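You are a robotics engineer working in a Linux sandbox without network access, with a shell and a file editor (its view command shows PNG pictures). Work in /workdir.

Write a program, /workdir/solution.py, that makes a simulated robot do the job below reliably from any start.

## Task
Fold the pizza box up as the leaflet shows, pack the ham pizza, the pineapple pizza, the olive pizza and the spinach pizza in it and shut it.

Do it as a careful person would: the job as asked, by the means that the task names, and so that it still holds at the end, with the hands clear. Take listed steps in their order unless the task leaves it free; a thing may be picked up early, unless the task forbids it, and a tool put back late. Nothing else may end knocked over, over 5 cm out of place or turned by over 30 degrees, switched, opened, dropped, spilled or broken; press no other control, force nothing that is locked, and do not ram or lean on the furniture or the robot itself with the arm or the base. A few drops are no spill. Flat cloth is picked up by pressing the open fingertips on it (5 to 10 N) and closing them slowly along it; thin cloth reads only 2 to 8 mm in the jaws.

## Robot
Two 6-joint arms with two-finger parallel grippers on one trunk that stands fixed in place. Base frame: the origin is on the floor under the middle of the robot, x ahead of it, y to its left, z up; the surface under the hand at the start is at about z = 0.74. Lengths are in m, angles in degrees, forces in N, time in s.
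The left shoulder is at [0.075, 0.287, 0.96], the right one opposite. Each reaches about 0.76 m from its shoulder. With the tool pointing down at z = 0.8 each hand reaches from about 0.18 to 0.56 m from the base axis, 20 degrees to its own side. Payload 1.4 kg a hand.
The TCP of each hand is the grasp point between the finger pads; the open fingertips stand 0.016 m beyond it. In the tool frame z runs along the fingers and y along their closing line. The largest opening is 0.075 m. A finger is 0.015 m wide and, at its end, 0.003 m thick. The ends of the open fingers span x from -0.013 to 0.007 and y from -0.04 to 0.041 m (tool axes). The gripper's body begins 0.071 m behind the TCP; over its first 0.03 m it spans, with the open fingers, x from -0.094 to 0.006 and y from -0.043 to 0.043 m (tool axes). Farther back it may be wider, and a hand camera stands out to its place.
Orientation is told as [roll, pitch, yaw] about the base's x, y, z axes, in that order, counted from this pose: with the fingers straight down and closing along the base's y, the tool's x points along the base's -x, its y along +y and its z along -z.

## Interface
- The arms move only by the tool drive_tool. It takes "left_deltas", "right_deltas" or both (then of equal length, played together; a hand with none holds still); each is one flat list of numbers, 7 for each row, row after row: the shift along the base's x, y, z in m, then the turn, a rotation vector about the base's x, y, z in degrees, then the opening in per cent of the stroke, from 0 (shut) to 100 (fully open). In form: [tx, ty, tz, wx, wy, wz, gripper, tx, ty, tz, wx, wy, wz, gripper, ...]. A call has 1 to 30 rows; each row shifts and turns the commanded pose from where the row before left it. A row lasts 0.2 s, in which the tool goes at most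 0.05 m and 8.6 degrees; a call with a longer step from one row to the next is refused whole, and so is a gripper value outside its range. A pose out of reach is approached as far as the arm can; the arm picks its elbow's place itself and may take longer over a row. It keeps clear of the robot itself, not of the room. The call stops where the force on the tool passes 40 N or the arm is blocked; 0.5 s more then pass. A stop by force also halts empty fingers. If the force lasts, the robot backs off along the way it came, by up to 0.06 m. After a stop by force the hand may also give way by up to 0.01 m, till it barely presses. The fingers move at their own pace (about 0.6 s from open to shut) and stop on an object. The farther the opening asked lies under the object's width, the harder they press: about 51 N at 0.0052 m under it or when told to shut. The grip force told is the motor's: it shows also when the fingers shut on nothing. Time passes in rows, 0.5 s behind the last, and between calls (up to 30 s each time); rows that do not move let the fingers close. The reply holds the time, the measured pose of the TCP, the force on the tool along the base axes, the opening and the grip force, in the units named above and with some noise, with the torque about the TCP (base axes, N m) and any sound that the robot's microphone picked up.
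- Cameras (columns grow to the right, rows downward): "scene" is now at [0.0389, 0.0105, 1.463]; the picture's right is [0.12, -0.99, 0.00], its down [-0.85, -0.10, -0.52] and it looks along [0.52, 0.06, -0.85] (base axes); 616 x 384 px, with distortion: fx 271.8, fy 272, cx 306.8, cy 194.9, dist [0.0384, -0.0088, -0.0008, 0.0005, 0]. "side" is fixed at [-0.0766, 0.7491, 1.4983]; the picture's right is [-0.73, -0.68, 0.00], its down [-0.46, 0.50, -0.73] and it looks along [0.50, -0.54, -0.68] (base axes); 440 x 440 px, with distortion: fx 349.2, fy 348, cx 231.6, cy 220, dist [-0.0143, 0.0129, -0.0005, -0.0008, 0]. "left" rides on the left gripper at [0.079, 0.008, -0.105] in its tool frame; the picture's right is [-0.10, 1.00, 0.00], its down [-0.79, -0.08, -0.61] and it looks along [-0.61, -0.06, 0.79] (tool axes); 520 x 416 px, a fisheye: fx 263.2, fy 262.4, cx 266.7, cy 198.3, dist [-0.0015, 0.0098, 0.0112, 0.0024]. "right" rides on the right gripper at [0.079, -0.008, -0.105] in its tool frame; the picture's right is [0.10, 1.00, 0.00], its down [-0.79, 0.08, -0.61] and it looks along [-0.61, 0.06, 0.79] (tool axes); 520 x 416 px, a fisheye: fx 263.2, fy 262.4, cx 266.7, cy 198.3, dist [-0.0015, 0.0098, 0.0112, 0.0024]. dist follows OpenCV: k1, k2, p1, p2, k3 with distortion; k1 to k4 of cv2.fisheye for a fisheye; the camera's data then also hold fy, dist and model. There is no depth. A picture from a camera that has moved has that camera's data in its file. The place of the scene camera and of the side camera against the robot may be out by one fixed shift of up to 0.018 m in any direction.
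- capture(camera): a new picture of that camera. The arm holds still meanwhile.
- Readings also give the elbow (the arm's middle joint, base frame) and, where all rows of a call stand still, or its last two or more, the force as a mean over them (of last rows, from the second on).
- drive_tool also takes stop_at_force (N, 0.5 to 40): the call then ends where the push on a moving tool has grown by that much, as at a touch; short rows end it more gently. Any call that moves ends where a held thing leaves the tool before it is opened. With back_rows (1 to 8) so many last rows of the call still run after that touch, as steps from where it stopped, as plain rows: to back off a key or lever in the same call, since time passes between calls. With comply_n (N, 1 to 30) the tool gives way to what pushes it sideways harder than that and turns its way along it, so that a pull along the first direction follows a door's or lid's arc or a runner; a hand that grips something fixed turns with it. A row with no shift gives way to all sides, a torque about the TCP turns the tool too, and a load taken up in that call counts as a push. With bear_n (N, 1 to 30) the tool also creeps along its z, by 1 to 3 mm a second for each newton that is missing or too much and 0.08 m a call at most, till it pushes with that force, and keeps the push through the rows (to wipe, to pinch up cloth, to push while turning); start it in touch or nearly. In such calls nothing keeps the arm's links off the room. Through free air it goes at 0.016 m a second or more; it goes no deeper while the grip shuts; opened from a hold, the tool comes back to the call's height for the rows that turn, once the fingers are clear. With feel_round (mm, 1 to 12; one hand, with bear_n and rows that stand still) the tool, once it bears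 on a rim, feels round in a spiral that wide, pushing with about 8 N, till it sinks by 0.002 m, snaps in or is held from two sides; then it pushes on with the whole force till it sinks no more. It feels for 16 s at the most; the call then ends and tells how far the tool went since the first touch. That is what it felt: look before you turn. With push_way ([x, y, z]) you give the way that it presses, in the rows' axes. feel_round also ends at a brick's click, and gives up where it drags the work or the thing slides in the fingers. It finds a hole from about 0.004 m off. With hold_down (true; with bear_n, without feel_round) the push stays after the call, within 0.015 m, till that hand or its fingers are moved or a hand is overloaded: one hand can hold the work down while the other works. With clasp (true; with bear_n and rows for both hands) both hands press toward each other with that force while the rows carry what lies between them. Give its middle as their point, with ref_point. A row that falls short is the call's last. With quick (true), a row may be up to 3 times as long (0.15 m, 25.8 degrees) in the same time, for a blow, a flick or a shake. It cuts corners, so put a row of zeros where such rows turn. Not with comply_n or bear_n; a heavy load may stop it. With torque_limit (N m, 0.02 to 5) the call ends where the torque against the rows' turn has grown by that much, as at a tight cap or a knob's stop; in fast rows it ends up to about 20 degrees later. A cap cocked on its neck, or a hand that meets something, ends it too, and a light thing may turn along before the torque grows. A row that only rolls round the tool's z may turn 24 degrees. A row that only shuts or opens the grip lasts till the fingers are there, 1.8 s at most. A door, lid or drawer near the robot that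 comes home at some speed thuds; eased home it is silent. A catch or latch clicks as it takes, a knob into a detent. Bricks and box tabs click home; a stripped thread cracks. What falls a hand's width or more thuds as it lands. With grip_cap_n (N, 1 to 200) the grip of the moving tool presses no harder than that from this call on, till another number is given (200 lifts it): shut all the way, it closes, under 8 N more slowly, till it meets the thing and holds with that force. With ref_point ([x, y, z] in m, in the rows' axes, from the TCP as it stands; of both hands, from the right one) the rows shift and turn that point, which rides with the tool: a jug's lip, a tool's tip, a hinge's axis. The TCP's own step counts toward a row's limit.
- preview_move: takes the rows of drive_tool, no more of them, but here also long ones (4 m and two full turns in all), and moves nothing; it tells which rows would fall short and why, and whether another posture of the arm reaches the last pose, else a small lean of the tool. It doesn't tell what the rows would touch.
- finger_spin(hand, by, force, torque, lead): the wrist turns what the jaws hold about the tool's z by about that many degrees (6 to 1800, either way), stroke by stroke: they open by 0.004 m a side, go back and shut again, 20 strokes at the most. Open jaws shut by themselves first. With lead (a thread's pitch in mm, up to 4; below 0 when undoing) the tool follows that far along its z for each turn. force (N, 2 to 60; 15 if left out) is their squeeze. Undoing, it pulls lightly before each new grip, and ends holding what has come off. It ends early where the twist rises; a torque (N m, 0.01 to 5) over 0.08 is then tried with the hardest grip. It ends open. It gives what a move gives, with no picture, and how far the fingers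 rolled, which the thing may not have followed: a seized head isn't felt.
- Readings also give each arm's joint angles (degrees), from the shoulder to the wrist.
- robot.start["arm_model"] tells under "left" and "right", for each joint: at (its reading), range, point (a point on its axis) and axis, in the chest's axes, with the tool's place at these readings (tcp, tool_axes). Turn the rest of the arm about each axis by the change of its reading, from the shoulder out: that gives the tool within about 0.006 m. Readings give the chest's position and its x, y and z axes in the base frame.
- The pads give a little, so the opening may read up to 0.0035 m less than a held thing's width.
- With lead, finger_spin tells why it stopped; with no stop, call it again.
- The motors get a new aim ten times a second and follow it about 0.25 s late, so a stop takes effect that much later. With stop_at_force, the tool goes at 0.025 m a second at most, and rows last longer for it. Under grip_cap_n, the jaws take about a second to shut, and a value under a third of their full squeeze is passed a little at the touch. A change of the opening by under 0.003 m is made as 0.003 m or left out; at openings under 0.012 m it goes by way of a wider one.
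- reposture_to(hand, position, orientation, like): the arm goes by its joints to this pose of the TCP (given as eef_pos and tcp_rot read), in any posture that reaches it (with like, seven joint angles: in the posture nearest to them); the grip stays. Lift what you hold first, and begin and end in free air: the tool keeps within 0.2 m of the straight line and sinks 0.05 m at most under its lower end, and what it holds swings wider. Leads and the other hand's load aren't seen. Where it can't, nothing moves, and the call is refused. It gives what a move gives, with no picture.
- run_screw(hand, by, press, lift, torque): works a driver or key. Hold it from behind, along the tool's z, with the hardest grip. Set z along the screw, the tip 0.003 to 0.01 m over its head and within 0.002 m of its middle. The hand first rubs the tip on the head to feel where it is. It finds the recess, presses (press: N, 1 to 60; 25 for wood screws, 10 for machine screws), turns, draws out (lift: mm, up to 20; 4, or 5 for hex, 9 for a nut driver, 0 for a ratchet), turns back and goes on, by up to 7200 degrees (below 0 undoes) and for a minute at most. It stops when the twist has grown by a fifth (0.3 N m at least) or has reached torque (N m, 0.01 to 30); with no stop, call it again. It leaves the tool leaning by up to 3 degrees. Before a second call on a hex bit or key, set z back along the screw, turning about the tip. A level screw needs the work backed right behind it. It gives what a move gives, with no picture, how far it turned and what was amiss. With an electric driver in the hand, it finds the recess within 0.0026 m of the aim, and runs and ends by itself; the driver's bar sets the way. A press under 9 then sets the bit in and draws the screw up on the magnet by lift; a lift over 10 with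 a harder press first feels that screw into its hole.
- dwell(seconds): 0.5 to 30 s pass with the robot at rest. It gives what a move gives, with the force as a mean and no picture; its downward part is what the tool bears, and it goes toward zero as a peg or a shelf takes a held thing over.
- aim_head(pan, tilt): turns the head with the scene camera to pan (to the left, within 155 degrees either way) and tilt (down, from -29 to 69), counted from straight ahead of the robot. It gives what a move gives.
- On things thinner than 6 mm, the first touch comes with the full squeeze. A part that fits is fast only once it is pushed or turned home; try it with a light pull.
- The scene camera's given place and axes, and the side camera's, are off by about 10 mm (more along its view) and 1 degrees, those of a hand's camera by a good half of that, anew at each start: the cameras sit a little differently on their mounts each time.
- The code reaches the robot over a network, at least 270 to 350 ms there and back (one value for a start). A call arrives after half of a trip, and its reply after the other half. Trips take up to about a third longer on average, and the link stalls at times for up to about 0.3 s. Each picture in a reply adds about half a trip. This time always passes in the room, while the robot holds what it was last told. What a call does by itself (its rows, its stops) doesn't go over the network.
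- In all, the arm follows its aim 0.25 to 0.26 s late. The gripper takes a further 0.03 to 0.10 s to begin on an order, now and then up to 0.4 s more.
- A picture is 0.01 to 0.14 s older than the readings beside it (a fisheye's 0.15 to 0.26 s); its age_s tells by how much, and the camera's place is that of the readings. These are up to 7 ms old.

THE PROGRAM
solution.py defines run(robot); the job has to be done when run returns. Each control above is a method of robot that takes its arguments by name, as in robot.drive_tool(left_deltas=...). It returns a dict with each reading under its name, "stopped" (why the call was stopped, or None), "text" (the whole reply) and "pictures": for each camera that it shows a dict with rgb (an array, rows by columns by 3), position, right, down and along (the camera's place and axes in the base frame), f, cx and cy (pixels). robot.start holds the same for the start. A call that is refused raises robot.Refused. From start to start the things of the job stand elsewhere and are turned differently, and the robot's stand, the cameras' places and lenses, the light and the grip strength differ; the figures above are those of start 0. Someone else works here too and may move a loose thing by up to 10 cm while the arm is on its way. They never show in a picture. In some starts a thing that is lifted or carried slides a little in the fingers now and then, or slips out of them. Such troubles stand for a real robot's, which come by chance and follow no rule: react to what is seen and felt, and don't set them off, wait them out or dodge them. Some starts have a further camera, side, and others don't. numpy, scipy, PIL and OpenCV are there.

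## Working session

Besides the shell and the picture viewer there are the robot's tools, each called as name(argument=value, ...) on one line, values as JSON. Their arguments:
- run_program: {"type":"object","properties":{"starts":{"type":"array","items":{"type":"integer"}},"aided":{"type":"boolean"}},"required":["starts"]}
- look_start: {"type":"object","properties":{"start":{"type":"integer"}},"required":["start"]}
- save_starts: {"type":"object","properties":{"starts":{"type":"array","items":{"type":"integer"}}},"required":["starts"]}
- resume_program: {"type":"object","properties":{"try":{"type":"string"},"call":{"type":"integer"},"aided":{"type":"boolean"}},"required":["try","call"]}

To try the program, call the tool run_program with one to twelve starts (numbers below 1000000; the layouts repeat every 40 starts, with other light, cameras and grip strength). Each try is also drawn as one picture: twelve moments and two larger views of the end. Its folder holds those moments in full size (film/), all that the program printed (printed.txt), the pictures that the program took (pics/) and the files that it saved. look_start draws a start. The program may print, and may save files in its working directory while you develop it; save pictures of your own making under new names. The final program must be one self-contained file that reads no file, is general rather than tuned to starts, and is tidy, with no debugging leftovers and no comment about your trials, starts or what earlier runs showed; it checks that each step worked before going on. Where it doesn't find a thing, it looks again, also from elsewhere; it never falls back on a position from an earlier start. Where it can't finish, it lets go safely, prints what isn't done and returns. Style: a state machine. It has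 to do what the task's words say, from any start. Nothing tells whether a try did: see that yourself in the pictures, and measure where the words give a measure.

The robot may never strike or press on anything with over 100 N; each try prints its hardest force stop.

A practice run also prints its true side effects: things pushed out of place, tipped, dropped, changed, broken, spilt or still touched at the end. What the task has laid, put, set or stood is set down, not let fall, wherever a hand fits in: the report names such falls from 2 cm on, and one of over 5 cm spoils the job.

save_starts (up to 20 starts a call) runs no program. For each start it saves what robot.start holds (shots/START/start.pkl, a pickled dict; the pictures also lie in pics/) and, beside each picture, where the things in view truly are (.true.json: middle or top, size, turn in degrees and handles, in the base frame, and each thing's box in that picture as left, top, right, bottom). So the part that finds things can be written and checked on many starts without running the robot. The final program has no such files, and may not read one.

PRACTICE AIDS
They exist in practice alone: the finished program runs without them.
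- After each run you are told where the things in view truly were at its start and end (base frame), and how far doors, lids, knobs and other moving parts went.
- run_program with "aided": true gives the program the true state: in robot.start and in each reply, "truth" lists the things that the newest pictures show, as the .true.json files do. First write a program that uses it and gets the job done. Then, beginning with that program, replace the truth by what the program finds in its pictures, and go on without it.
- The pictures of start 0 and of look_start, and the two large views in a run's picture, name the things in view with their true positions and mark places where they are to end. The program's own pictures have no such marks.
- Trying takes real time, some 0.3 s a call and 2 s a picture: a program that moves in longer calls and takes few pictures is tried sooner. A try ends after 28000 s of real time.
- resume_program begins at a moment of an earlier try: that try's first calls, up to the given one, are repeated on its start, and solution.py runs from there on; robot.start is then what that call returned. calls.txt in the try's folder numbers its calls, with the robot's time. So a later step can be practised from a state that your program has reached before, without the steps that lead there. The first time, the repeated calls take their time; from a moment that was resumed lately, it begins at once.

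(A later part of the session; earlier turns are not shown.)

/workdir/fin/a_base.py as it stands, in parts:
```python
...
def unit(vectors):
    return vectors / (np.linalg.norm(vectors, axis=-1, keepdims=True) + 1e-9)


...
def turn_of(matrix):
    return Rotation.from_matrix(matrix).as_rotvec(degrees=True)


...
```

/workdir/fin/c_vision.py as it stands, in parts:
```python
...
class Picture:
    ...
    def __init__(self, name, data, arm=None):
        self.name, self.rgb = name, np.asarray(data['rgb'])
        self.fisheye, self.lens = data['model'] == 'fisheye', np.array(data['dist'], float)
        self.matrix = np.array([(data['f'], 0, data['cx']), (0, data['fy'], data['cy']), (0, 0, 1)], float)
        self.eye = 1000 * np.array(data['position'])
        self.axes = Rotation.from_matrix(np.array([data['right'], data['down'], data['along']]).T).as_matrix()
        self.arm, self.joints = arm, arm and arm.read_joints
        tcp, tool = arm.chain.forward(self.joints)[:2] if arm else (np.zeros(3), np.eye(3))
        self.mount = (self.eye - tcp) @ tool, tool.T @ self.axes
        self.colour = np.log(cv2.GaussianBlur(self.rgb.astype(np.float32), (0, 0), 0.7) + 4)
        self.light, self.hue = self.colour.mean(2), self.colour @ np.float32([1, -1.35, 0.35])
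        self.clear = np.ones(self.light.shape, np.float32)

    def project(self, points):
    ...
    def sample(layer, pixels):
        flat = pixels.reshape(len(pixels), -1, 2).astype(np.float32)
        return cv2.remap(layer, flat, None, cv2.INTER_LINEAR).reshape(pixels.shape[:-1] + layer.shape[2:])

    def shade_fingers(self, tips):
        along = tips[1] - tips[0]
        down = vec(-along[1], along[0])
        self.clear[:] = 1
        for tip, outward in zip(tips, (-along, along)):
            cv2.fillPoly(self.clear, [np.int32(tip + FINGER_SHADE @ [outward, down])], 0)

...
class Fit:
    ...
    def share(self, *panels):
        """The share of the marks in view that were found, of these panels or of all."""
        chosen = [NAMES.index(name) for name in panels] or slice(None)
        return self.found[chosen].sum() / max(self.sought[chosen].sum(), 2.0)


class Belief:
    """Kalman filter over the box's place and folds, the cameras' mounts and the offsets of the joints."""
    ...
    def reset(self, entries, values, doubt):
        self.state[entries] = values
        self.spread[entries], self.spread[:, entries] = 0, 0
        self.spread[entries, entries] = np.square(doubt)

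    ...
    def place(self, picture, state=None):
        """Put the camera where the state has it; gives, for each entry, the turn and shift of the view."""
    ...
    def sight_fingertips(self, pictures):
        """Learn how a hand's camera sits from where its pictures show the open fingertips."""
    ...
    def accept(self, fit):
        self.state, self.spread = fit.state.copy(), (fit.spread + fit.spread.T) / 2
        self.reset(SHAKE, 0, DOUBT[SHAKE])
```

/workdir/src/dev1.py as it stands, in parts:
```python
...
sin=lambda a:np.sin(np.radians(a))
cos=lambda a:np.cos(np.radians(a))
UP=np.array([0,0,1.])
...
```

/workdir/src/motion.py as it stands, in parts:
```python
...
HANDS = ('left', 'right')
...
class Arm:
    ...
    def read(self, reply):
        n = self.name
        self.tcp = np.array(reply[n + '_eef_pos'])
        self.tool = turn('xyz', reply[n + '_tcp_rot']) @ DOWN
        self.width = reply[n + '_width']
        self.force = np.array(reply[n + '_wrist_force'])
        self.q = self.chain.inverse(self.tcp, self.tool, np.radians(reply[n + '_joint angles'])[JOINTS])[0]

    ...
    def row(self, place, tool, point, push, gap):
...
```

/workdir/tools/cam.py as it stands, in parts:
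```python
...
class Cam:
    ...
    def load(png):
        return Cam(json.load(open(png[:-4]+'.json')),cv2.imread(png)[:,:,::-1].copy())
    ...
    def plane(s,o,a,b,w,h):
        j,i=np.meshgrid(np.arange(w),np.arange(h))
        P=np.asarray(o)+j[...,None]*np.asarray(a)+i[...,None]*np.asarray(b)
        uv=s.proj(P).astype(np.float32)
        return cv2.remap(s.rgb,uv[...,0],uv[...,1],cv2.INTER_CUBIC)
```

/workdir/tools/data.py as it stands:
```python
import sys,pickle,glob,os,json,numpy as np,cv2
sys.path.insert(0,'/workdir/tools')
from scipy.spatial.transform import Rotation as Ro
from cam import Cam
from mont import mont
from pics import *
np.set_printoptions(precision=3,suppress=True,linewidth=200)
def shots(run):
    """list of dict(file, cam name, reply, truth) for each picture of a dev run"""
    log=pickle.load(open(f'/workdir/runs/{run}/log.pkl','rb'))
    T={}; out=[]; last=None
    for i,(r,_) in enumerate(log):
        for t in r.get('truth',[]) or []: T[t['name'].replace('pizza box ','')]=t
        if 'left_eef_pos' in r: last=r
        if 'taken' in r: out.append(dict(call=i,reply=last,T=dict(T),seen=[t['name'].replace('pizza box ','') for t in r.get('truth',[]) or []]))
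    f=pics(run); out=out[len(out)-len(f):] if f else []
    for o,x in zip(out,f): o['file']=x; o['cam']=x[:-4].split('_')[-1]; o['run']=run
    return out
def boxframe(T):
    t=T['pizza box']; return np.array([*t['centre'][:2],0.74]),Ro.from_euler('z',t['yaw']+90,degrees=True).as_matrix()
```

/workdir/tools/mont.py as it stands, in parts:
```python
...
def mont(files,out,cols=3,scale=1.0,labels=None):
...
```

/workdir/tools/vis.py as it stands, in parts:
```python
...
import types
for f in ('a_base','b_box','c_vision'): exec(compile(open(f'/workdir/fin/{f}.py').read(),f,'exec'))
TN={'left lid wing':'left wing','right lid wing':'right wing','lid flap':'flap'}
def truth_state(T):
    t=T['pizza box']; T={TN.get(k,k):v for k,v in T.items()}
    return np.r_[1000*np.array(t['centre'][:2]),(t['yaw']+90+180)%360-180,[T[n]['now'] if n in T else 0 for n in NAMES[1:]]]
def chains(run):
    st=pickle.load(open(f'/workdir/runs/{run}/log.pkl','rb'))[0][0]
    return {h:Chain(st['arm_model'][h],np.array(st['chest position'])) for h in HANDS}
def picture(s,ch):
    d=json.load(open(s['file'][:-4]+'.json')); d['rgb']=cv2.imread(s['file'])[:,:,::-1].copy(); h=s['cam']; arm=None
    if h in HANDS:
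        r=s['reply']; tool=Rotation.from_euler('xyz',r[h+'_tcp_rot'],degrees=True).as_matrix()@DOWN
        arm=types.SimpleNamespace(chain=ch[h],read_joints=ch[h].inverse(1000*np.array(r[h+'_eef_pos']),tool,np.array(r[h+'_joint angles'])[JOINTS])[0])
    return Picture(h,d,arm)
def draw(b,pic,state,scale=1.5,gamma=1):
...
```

View /workdir/tmp/m.png

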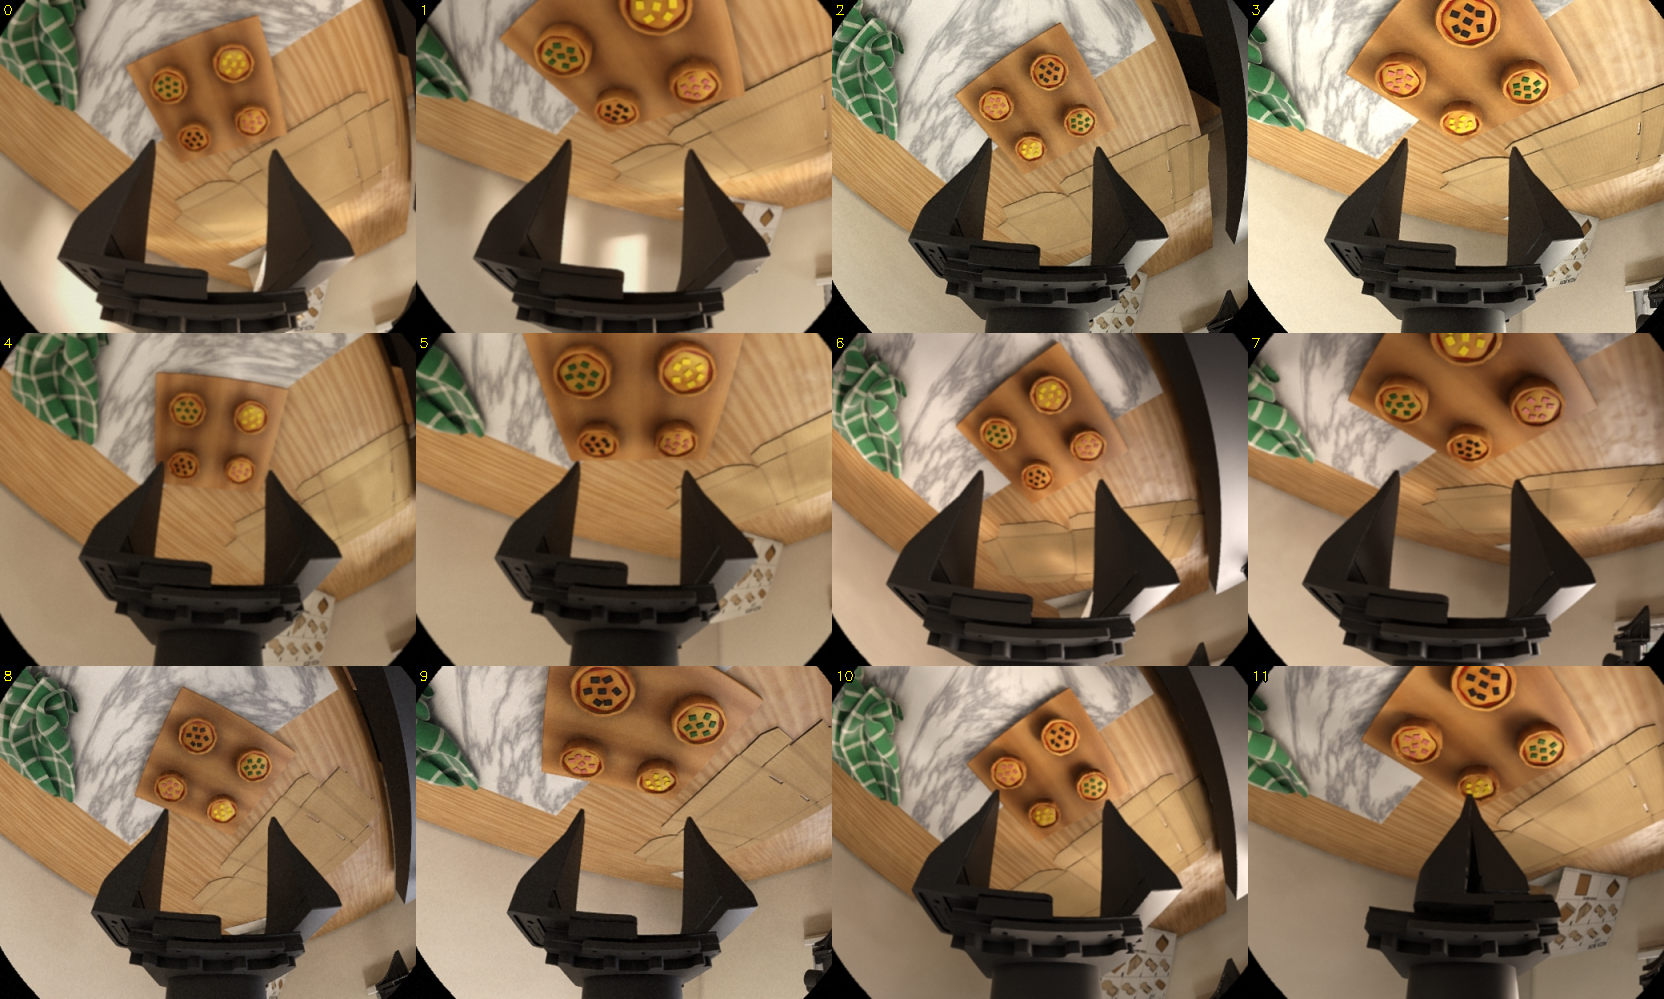

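```bash
cd /workdir; cat > tools/cal.py <<'E'
from vis import *
import os
def calibrated(run):
    f=f'/workdir/tmp/cal_{run}.pkl'; S=shots(run); ch=chains(run); P=[picture(s,ch) for s in S]; b=Belief()
    if os.path.exists(f): b.state,b.spread=pickle.load(open(f,'rb')); return b,S,P
    tr=truth_state(S[0]['T']); b.reset(BOX,tr[:3],[.3,.3,.3])
    for h in HANDS: b.sight_fingertips([p for k,p in enumerate(P) if p.name==h and k>2][:5])
    for k,p in enumerate(P):
        if k in (1,2) or k>24: continue
        f_=b.fit(p)
        if f_.share()>0.4: b.accept(f_)
    pickle.dump((b.state,b.spread),open(f,'wb')); return b,S,P
E
cat > tools/pz.py <<'E'
from cal import *
rows=[]; prof=[]
for run in CAL[:8]:
    b,S,P=calibrated(run); T=S[25]['T']; row=[]
    for k in (0,25):
        p=P[k]; b.place(p)
        for n,t in T.items():
            if not n.endswith(' pizza'): continue
            c=1000*np.array(t['centre']); g=np.arange(-40,40,1.0); X,Y=np.meshgrid(g,g,indexing='ij')
            pts=np.stack([c[0]-X,c[1]-Y,0*X+764],-1); px=p.project(pts)
            im=p.sample(p.rgb,px)[:,:,::-1]; h=p.sample(p.hue,px)
            hh=np.clip((h-np.median(h))*400+128,0,255).astype(np.uint8)
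            row.append(np.hstack([im,np.dstack([hh]*3)]))
            r=np.hypot(X,Y).astype(int)//2; l=p.sample(p.light,px)
            prof.append((k,[h[r==i].mean()-np.median(h) for i in range(19)],[l[r==i].mean()-np.median(l) for i in range(19)]))
    rows.append(np.hstack(row))
cv2.imwrite('tmp/m.png',np.vstack(rows))
for k in (0,25):
    print(np.round(np.mean([p[1] for p in prof if p[0]==k],0),2)); print(np.round(np.mean([p[2] for p in prof if p[0]==k],0),2))
E
cd /workdir; PYTHONPATH=tools python3 tools/pz.py
```

```text
Traceback (most recent call last):
  File "/workdir/tools/pz.py", line 1, in <module>
    from cal import *
  File "/workdir/tools/cal.py", line 1, in <module>
    from vis import *
  File "/workdir/tools/vis.py", line 2, in <module>
    from data import *
  File "/workdir/tools/data.py", line 1, in <module>
    import sys,pickle,glob,os,json,numpy as np,cv2
ModuleNotFoundError: No module named 'cv2'
```

View /workdir/tmp/m.png

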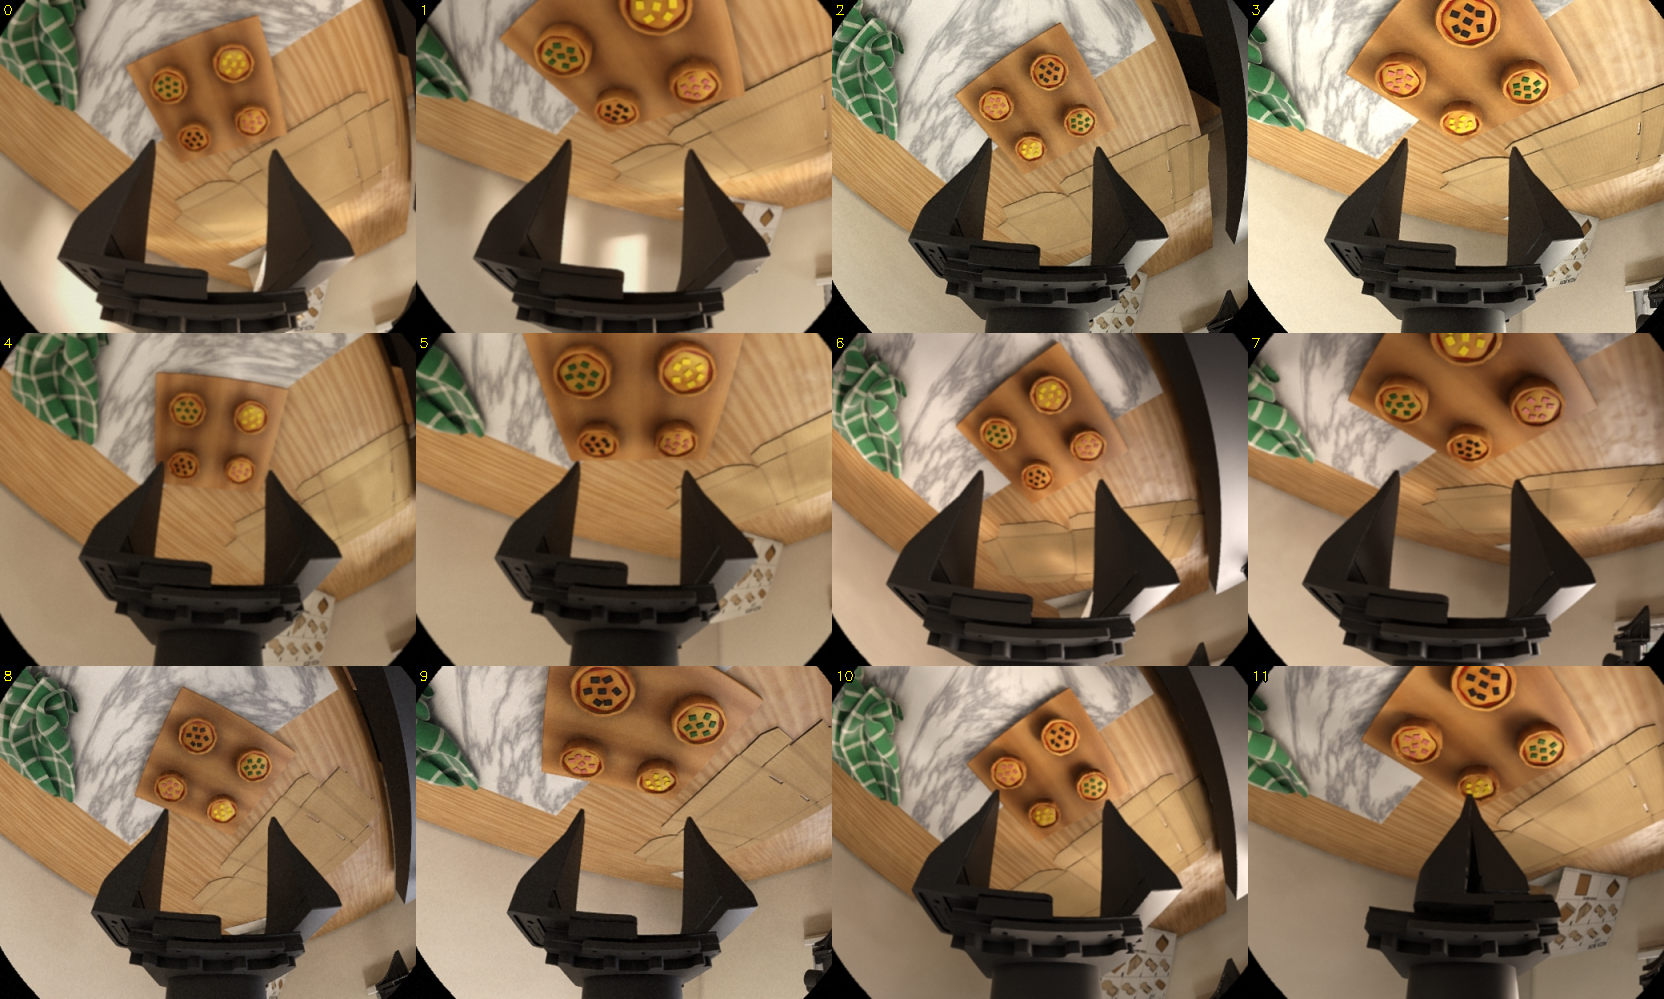

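```bash
cd /workdir; python3 tools/pz.py
```

```text
[-0.13 -0.14 -0.14 -0.14 -0.14 -0.13 -0.11 -0.08 -0.05 -0.02  0.    0.02  0.02  0.02  0.02  0.02  0.01  0.01  0.  ]
[ 0.04  0.07  0.08  0.08  0.08  0.08  0.09  0.09  0.05 -0.02 -0.08 -0.11 -0.12 -0.12 -0.13 -0.11 -0.07 -0.04 -0.01]
[-0.12 -0.13 -0.14 -0.13 -0.12 -0.09 -0.07 -0.04 -0.03 -0.02 -0.    0.01  0.02  0.02  0.02  0.02  0.02  0.02  0.01]
[ 0.06  0.03 -0.   -0.01  0.   -0.02 -0.05 -0.08 -0.08 -0.04 -0.02 -0.03 -0.02 -0.02 -0.03 -0.05 -0.07 -0.07 -0.03]
```

View /workdir/tmp/m.png

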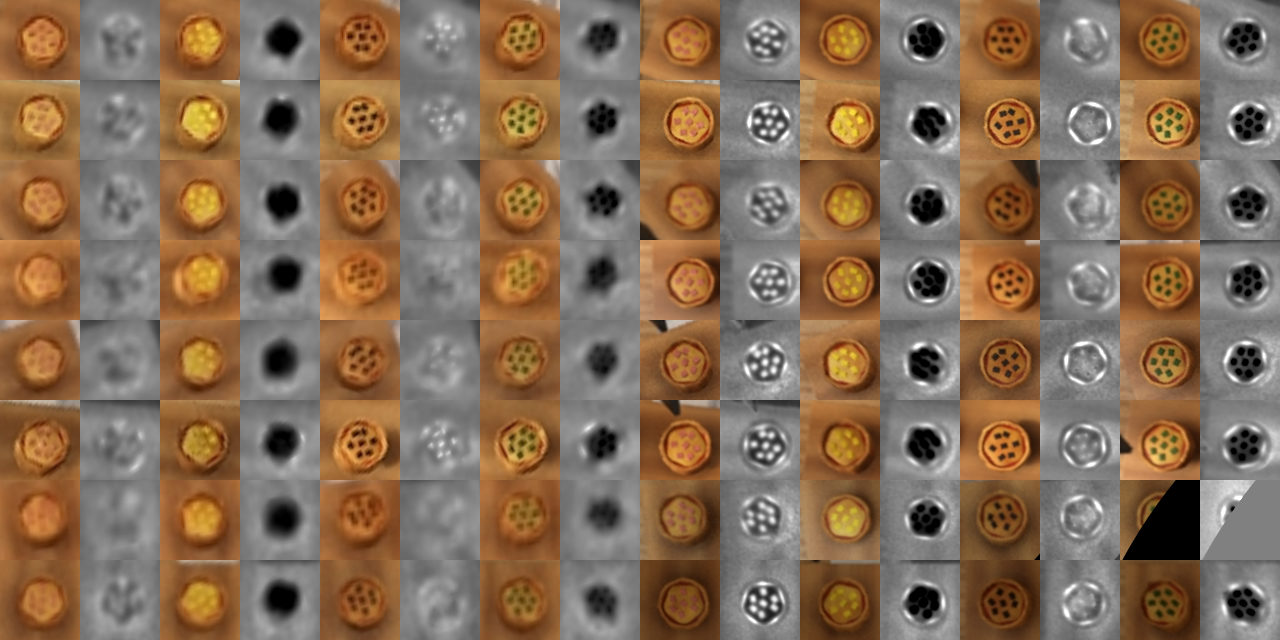

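```bash
cd /workdir; cat > fin/d_scene.py <<'E'


# ---------------------------------------------------------------- things on the table

BOARD, BOARD_TOP = 190.0, 10.0
PIZZA_RADIUS, PIZZA_TOP, SAUCE_RADIUS, SAUCE_TOP = 26.0, 18.0, 20.5, 13.0
LEAFLET = (193.0, 420.0, 265.0)
LEAFLET_SLOPE = 0.55


class Plan:
    """A layer of a picture seen from straight above, on a level plane."""

    def __init__(self, picture, layer, low, high, height, cell):
        self.low, self.cell = np.array(low, float), cell
        xs, ys = (np.arange(a, b, cell) for a, b in zip(low, high))
        pixels = picture.project(np.stack(np.meshgrid(xs, ys, TABLE + height, indexing='ij'), -1)[:, :, 0])
        self.values = np.where(picture.sample(picture.clear, pixels) > 0.99, picture.sample(layer, pixels), np.nan)

    def beside(self, offset):
        """The plan's values at that offset from each cell."""
        shift = np.float32([(1, 0, offset[1] / self.cell), (0, 1, offset[0] / self.cell)])
        return cv2.warpAffine(self.values, shift, self.values.shape[::-1], None, cv2.WARP_INVERSE_MAP | cv2.INTER_LINEAR, 0, np.nan)

    def peak(self, scores):
        """The place of the highest score, and that score."""
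        cell = np.unravel_index(scores.argmax(), scores.shape)
        near = np.argwhere(scores > scores[cell] - 0.03)
        near = near[np.abs(near - cell).max(1) < 4]
        return self.low + self.cell * near.mean(0), scores[cell]

    def outline(self, edges, contrast, headings):
        """Where an outline lies whose inside is higher by the contrast: x, y, heading and a score up to 1."""
        best = vec(0, 0, 0), -1.0
        for heading in headings:
            turn, scores = yaw(heading), 0
            for point, inward in edges:
                step = self.beside(turn @ (point + 7 * inward)) - self.beside(turn @ (point - 7 * inward))
                scores = scores + np.nan_to_num(np.clip(step / contrast, -1, 1))
            place, score = self.peak(scores / len(edges))
            if score > best[1]:
                best = vec(*place, heading), score
        return best


def edges_along(*corners):
    """Points along a line of corners that runs counter-clockwise, each with the way inward."""
    edges = []
    for a, b in zip(corners, corners[1:]):
        a, b = vec(*a, 0), vec(*b, 0)
        count = max(round(np.linalg.norm(b - a) / 24), 1)
        edges += [(a + (b - a) * (k + 0.5) / count, unit(np.cross(UP, b - a))) for k in range(count)]
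    return edges


def find_blank(picture):
    half = [(-191, -90), (-146, -90), (-146, -141), (141, -141), (145, -97), (186, -130), (283, -130), (300, -88), (345, -74)]
    plan = Plan(picture, -picture.hue, (50, -350), (950, 650), CARD, 5)
    return plan.outline(edges_along(*half, *[(u, -v) for u, v in half[::-1]]), 0.04, range(-60, 61, 3))


def find_board(picture):
    plan = Plan(picture, picture.hue, (100, -550), (800, 300), BOARD_TOP, 4)
    return plan.outline(edges_along(*BOARD / 2 * vec((-1, -1), (1, -1), (1, 1), (-1, 1), (-1, -1))), 0.08, range(-45, 45, 3))


def find_leaflet(picture):
    """The leaflet is told by the right front corner of its white foot."""
    plan = Plan(picture, -picture.warmth, (250, 50), (950, 800), 2, 5)
    return plan.outline(edges_along((0, 220), (0, 0), (LEAFLET[0] - 20, 0)), 0.35, range(-30, 41, 3))


def find_pizzas(picture, low, high, base):
    """Pizzas that lie at a height, told by their dark rings of sauce: places and scores, the best first."""
    green, warmth = (Plan(picture, layer, low, high, base + SAUCE_TOP, 1.5) for layer in (picture.colour[..., 1], picture.warmth))
    scores, bearings = 0, range(0, 360, 12)
    for bearing in bearings:
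        way = vec(cos(bearing), sin(bearing))
        ring = (green.beside(way * (SAUCE_RADIUS + 3.5)) + green.beside(way * (SAUCE_RADIUS - 4.5))) / 2 - green.beside(way * SAUCE_RADIUS)
        scores = scores + np.nan_to_num(np.clip(ring / 0.2, -0.5, 1) * (warmth.beside(way * SAUCE_RADIUS) > 0.7)) / len(bearings)
    found = []
    for _ in range(6):
        place, score = green.peak(scores)
        found.append((place, score))
        cv2.circle(scores, np.int32((place - low) / green.cell)[::-1], int(1.6 * PIZZA_RADIUS / green.cell), -1, -1)
    return found
E
python3 - <<'E'
import re
s=open('/workdir/fin/c_vision.py').read()
s=s.replace("""        self.clear = np.ones(self.light.shape, np.float32)
""","""        self.warmth = self.colour[..., 0] - self.colour[..., 2]
        self.clear = np.ones(self.light.shape, np.float32)
""")
open('/workdir/fin/c_vision.py','w').write(s)
s=open('/workdir/tools/vis.py').read()
s=s.replace("('a_base','b_box','c_vision')","('a_base','b_box','c_vision','d_scene')")
open('/workdir/tools/vis.py','w').write(s)
E
cat > tools/t3.py <<'E'
from cal import *
import time
for run in CAL:
    b,S,P=calibrated(run); T=S[25]['T']; p=P[0]; b.place(p); tr=truth_state(T)
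    t=time.time(); bl=find_blank(p); bo=find_board(p); le=find_leaflet(p); t=time.time()-t
    tb=T['small beech board']
    print(run,'blank',(bl[0]-tr[:3]).round(),'%.2f'%bl[1],'board',(bo[0]-[*(1000*np.array(tb['centre'][:2])),(tb['yaw']+45)%90-45]).round(),'%.2f'%bo[1],'leaf',le[0].round(),'%.2f'%le[1],T.get('box leaflet',{}).get('centre'),T.get('box leaflet',{}).get('yaw'),'%.1fs'%t)
    C=np.array([1000*np.array(t['centre'][:2]) for n,t in T.items() if n.endswith(' pizza')])
    for k in (0,25,26):
        p=P[k]; b.place(p)
        if p.arm: p.shade_fingers(p.project(p.tips))
        f=find_pizzas(p,C.mean(0)-250,C.mean(0)+250,10)
        print('   ',k,' '.join('%s %.2f'%((pl-C[np.linalg.norm(C-pl,axis=1).argmin()]).round(),s) for pl,s in f[:5]))
E
python3 tools/t3.py
```

```text
064_start0 blank [-0.  0. -1.] 0.67 board [-5.  3.  2.] 0.80 leaf [599. 319.  15.] 1.00 [0.638, 0.548, 0.873] -75.0 3.2s
    0 [ 2. -2.] 0.65 [ 3. -1.] 0.62 [ 4. -2.] 0.49 [-5. -6.] 0.44 [-26.  42.] 0.24
    25 [ 1. -4.] 1.00 [ 2. -4.] 0.90 [ 0. -4.] 0.85 [ 2. -4.] 0.71 [-156.   66.] 0.28
    26 [-0. -1.] 0.93 [-2. -0.] 0.82 [-1. -2.] 0.58 [-1.  0.] 0.57 [52. 53.] 0.38
064_start4 blank [-1.  1. -1.] 0.85 board [-5.  1.  3.] 0.77 leaf [570. 235.   6.] 1.00 [0.638, 0.455, 0.873] -81.0 3.2s
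    0 [ 2. -0.] 0.68 [ 3. -1.] 0.60 [ 2. -0.] 0.51 [-7. -1.] 0.35 [-41. -16.] 0.30
    25 [-3. -9.] 0.98 [-2. -8.] 0.92 [-2. -7.] 0.86 [-2. -7.] 0.83 [-12.  38.] 0.34
    26 [ 2. -6.] 0.86 [ 2. -3.] 0.83 [ 0. -6.] 0.77 [ 3. -4.] 0.64 [-3. 35.] 0.32
064_start7 blank [-0.  0.  0.] 0.74 board [-5.  1. -2.] 0.72 leaf [588. 370.   6.] 1.00 None None 3.2s
    0 [-1. -2.] 0.61 [ 1. -2.] 0.55 [-11.  -4.] 0.51 [ 0. -2.] 0.42 [-47.  12.] 0.22
    25 [-4. -6.] 0.95 [-5. -5.] 0.90 [-5. -6.] 0.72 [-3. -7.] 0.66 [27. 21.] 0.26
    26 [-3. -4.] 1.00 [-3. -2.] 0.93 [-1. -3.] 0.66 [-1. -3.] 0.63 [-74.  97.] 0.37
064_start10 blank [0. 0. 0.] 0.77 board [ 1. -5.  2.] 0.82 leaf [508. 276.  -3.] 1.00 [0.618, 0.482, 0.873] -93.0 2.2s
    0 [ 5. -2.] 0.48 [ 5. -3.] 0.46 [ -2. -10.] 0.25 [-8.  6.] 0.19 [-34.  38.] 0.18
    25 [-2. -7.] 0.96 [-2. -7.] 0.89 [-1. -6.] 0.86 [-2. -8.] 0.71 [ -6. 111.] 0.37
    26 [-0. -4.] 0.90 [-2. -3.] 0.87 [-2. -4.] 0.58 [-1. -4.] 0.53 [ 44. -42.] 0.30
064_start14 blank [ 1.  1. -1.] 0.72 board [-8.  0.  1.] 0.78 leaf [558. 278. -12.] 1.00 None None 1.7s
    0 [2. 0.] 0.49 [-8.  2.] 0.47 [ 1. -1.] 0.35 [-9. -0.] 0.33 [-47.  20.] 0.23
    25 [-2. -5.] 0.92 [-2. -4.] 0.92 [-3. -4.] 0.84 [-3. -3.] 0.75 [-32.  32.] 0.27
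    26 [ 0. -0.] 0.93 [-0. -2.] 0.87 [-0. -2.] 0.71 [-0. -0.] 0.63 [-28.  35.] 0.31
064_start17 blank [-2.  1. -1.] 0.72 board [-8. -2.  2.] 0.78 leaf [498. 390.  15.] 1.00 [0.531, 0.622, 0.873] -73.0 1.7s
    0 [-2. -0.] 0.78 [-4. -2.] 0.49 [ -5. -11.] 0.45 [ -5. -11.] 0.43 [-46. -16.] 0.21
    25 [-6. -3.] 0.98 [-4. -2.] 0.86 [-6. -4.] 0.80 [-5. -2.] 0.72 [-156.  115.] 0.39
    26 [-1. -0.] 0.85 [-3.  4.] 0.81 [1. 4.] 0.75 [-3.  2.] 0.73 [-6. 40.] 0.31
064_start20 blank [ 1.  0. -1.] 0.73 board [ 1. -8. -1.] 0.81 leaf [492. 440.   0.] 1.00 [0.593, 0.651, 0.873] -90.0 1.7s
    0 [ 2. -2.] 0.43 [-4. -4.] 0.29 [-3. -0.] 0.27 [-41.  -1.] 0.24 [-32. -30.] 0.23
    25 [ 5. -1.] 0.92 [ 2. -4.] 0.85 [4. 0.] 0.75 [8. 6.] 0.28 [-18.  41.] 0.26
    26 [ 0. -4.] 0.81 [6. 0.] 0.77 [4. 1.] 0.67 [5. 2.] 0.48 [-40. -26.] 0.31
064_start22 blank [2. 0. 0.] 0.73 board [-9. -3.  0.] 0.85 leaf [488. 382.   0.] 1.00 [0.583, 0.596, 0.873] -90.0 1.7s
    0 [ 2. -1.] 0.49 [ 0. -2.] 0.43 [-8. -2.] 0.39 [-9. -2.] 0.35 [-41.  22.] 0.33
    25 [-3. -2.] 0.99 [-2. -2.] 0.96 [-2. -2.] 0.91 [-2. -2.] 0.81 [-148.   78.] 0.35
    26 [-1.  2.] 0.96 [2. 2.] 0.88 [0. 3.] 0.69 [-0.  1.] 0.63 [-102.   70.] 0.35
064_start26 blank [-2.  0.  1.] 0.85 board [-3.  0.  0.] 0.79 leaf [563. 376. -12.] 1.00 None None 1.7s
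    0 [4. 0.] 0.58 [3. 2.] 0.57 [-6. -1.] 0.31 [4. 1.] 0.30 [-32. -31.] 0.23
    25 [-11.  -2.] 0.96 [-11.  -4.] 0.90 [-26.  -4.] 0.47 [-20. -17.] 0.45 [-36. 129.] 0.33
    26 [-45.  19.] 0.57 [67. 46.] 0.56 [-42.   6.] 0.47 [51. 12.] 0.42 [ 39. -23.] 0.32
064_start29 blank [-2. -1.  0.] 0.72 board [-4.  0.  3.] 0.80 leaf [522. 321. -18.] 1.00 None None 1.6s
    0 [1. 0.] 0.57 [ 0. -1.] 0.48 [-7.  2.] 0.40 [-7.  0.] 0.34 [-38.  22.] 0.23
    25 [-6. -8.] 0.98 [-6. -7.] 0.93 [-4. -8.] 0.92 [-4. -7.] 0.80 [-149.   87.] 0.30
    26 [ 2. -6.] 0.86 [-1. -4.] 0.85 [-1. -6.] 0.80 [ 4. -2.] 0.65 [40. -8.] 0.31
064_start33 blank [-2. -1.  0.] 0.78 board [-7. -0. -1.] 0.81 leaf [558. 412.  -6.] 1.00 None None 1.6s
    0 [ 1. -2.] 0.55 [-8.  0.] 0.41 [-8. -3.] 0.38 [-8.  2.] 0.33 [-38.  25.] 0.26
    25 [-2. -4.] 1.00 [-2. -4.] 0.96 [-2. -3.] 0.92 [-2. -4.] 0.78 [-15.  51.] 0.28
    26 [-2.  1.] 0.90 [-2. -0.] 0.88 [-2.  0.] 0.70 [-2. -0.] 0.65 [39. 85.] 0.32
064_start38 blank [-0. -0.  0.] 0.66 board [-6. -3.  1.] 0.82 leaf [559. 420. -12.] 1.00 None None 1.6s
    0 [ 2. -2.] 0.36 [2. 1.] 0.27 [-12.   8.] 0.22 [-15.   7.] 0.18 [17. 37.] 0.13
    25 [7. 4.] 0.95 [8. 2.] 0.93 [8. 4.] 0.91 [  8. -44.] 0.31 [  9. -44.] 0.27
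    26 [3. 4.] 1.00 [ 1. -9.] 0.28 [-16. -39.] 0.24 [ 40. -14.] 0.19 [ 38. -28.] 0.18
```

```bash
cd /workdir; cat > tools/t4.py <<'E'
from cal import *
ims=[]
for run in ('064_start26','064_start38','064_start4'):
    b,S,P=calibrated(run); T=S[25]['T']
    C=np.array([1000*np.array(t['centre']) for n,t in T.items() if n.endswith(' pizza')]); C[:,2]=763
    for k in (25,26):
        p=P[k]; b.place(p); im=p.rgb[:,:,::-1].copy()
        for c in C:
            for q in p.project(c+20.5*np.array([[cos(a),sin(a),0] for a in range(0,360,30)])): cv2.circle(im,tuple(np.int32(q)),1,(255,0,0),-1)
        ims.append(im); print(run,k,p.joints.round(),S[k]['reply']['stopped'],S[k]['reply']['text'].split('\n')[0][:150],b.state[OFFSET['right']].round(1))
mont(ims,'tmp/m.png',3,1)
E
python3 tools/t4.py
```

```text
064_start26 25 [ 18.  60.  25.  89.  90. -27.] None clock: 94.4 [ 2.  -2.3  3.9 -5.3  2.   0.5]
064_start26 26 [ 17.  39.  80.  39.  83. -17.] None clock: 97.4 [ 2.  -2.3  3.9 -5.3  2.   0.5]
064_start38 25 [ 26.  59.  24.  80.  90. -19.] None clock: 91.9 [ 0.7 -1.1  2.3 -2.7  0.9  3.1]
064_start38 26 [ 27.  72.  43.  77.  92. -16.] stopped in row 9 (right hand): the force on the tool passed its limit at 52 N (the readings are from after the stop); the commanded pose is now the measured one clock: 95.6 [ 0.7 -1.1  2.3 -2.7  0.9  3.1]
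064_start4 25 [ 10.  22.  88.  70.  90. -35.] None clock: 96.6 [-0.4  1.2 -1.   1.6  0.7 -2. ]
064_start4 26 [  8.  15. 116.  28.  80. -25.] None clock: 99.8 [-0.4  1.2 -1.   1.6  0.7 -2. ]
```

View /workdir/tmp/m.png

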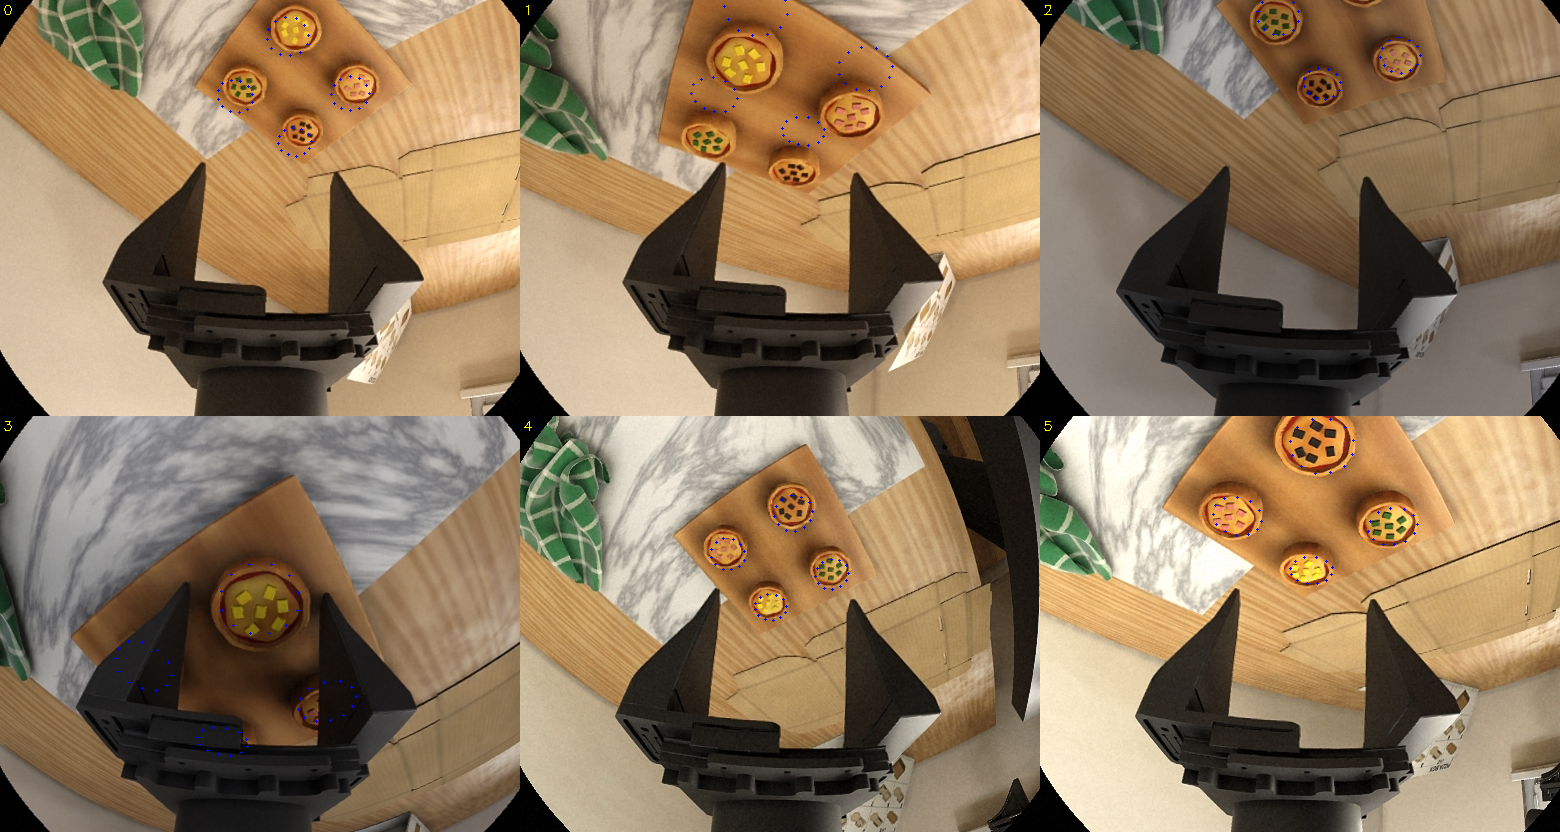

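```bash
cd /workdir; cat > tools/t5.py <<'E'
from cal import *
b,S,P=calibrated('064_start26')
for k in (23,24,25,26,27):
    p=P[k]; d=json.load(open(S[k]['file'][:-4]+'.json'))
    print(k,p.mount[0].round(1),turn_of(p.mount[1]).round(1),d.get('age_s'),S[k]['reply']['right_eef_pos'],[t['centre'] for n,t in S[k]['T'].items() if n.endswith(' pizza')])
E
python3 tools/t5.py; tail -12 runs/064_start26/calls.txt | cut -c1-220; cat runs/064_start26/printed.txt | tail
```

```text
23 [  79.9   -8.4 -105.1] [-30.6 -27.7  81.1] 0.187 [0.3808, 0.0712, 0.8548] [[0.477, -0.109, 0.759], [0.495, -0.197, 0.759], [0.565, -0.091, 0.759], [0.583, -0.179, 0.759]]
24 [  78.3   -8.  -104.7] [-30.4 -27.7  81.1] 0.213 [0.4035, 0.026, 0.895] [[0.477, -0.109, 0.759], [0.495, -0.197, 0.759], [0.565, -0.091, 0.759], [0.583, -0.179, 0.759]]
25 [  78.3   -8.2 -104.8] [-30.5 -27.7  81.1] 0.212 [0.5167, -0.1719, 0.9276] [[0.477, -0.109, 0.759], [0.495, -0.197, 0.759], [0.565, -0.091, 0.759], [0.583, -0.179, 0.759]]
26 [  78.1   -7.9 -104.6] [-30.5 -27.8  81.1] 0.21 [0.5156, -0.1506, 0.8587] [[0.477, -0.109, 0.759], [0.495, -0.197, 0.759], [0.565, -0.091, 0.759], [0.583, -0.179, 0.759]]
27 [  78.4   -8.1 -104.8] [-30.5 -27.7  81.1] 0.211 [0.5187, -0.1494, 0.862] [[0.477, -0.109, 0.759], [0.495, -0.197, 0.759], [0.565, -0.091, 0.759], [0.583, -0.179, 0.759]]
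46 84.7 s drive_tool
47 85.1 s capture
48 90.6 s drive_tool
49 90.9 s capture
50 94.4 s drive_tool
51 94.7 s capture
52 97.4 s drive_tool
53 97.8 s capture
54 100.6 s drive_tool
55 101.0 s capture
56 105.3 s drive_tool
57 105.6 s capture
57 end | 379 200 741 -16  
```

```bash
cd /workdir; cat > tools/t5.py <<'E'
from cal import *
b,S,P=calibrated('064_start26')
ims=[]
for k in (24,25,26,27):
    p=P[k]; ims.append(draw(b,p,b.state,1)); print(S[k]['reply']['right_joint angles'],p.joints.round(1),S[k]['reply']['right_tcp_rot'],S[k]['reply']['right_wrist_force'],S[k]['reply']['text'][-300:].replace('\n','|') if k==26 else '')
mont(ims,'tmp/m.png',2,1)
E
python3 tools/t5.py
```

```text
[44.0, 34.1, 0.0, 80.1, 41.9, 93.5, 7.9] [44.  34.2 80.1 41.8 93.4  7.9] [0.1, -24.1, 35.3] [-7.5, -6.1, -2.2] 
[18.1, 60.6, 0.0, 24.5, 89.1, 90.1, -26.5] [ 18.1  60.4  24.9  88.9  90.1 -26.5] [-2.7, -5.2, 44.7] [9.3, 4.2, 1.3] 
[17.2, 39.3, 0.0, 79.8, 39.4, 82.9, -16.5] [ 17.2  39.3  79.7  39.5  82.9 -16.6] [0.4, -22.6, 35.0] [-3.8, -0.5, -2.9]  0.0|right_joint angles: [17.2, 39.3, 0.0, 79.8, 39.4, 82.9, -16.5]|right_elbow: [0.239, -0.2451, 1.164]|right joints allow a turn about the tool's z of: [140.0, -100.0]|chest position: [-0.0001, 0.0, 0.9601]|chest axes: [[1.0, 0.0, 0.0], [0.0, 1.0, 0.0], [0.0, 0.0, 1.0]]|head pan, tilt: [0.3, 60.6]
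[17.1, 39.2, 0.0, 79.2, 39.4, 82.6, -16.4] [ 17.1  39.3  79.1  39.4  82.6 -16.4] [0.5, -23.3, 34.8] [-4.9, -1.2, -1.5] 
```

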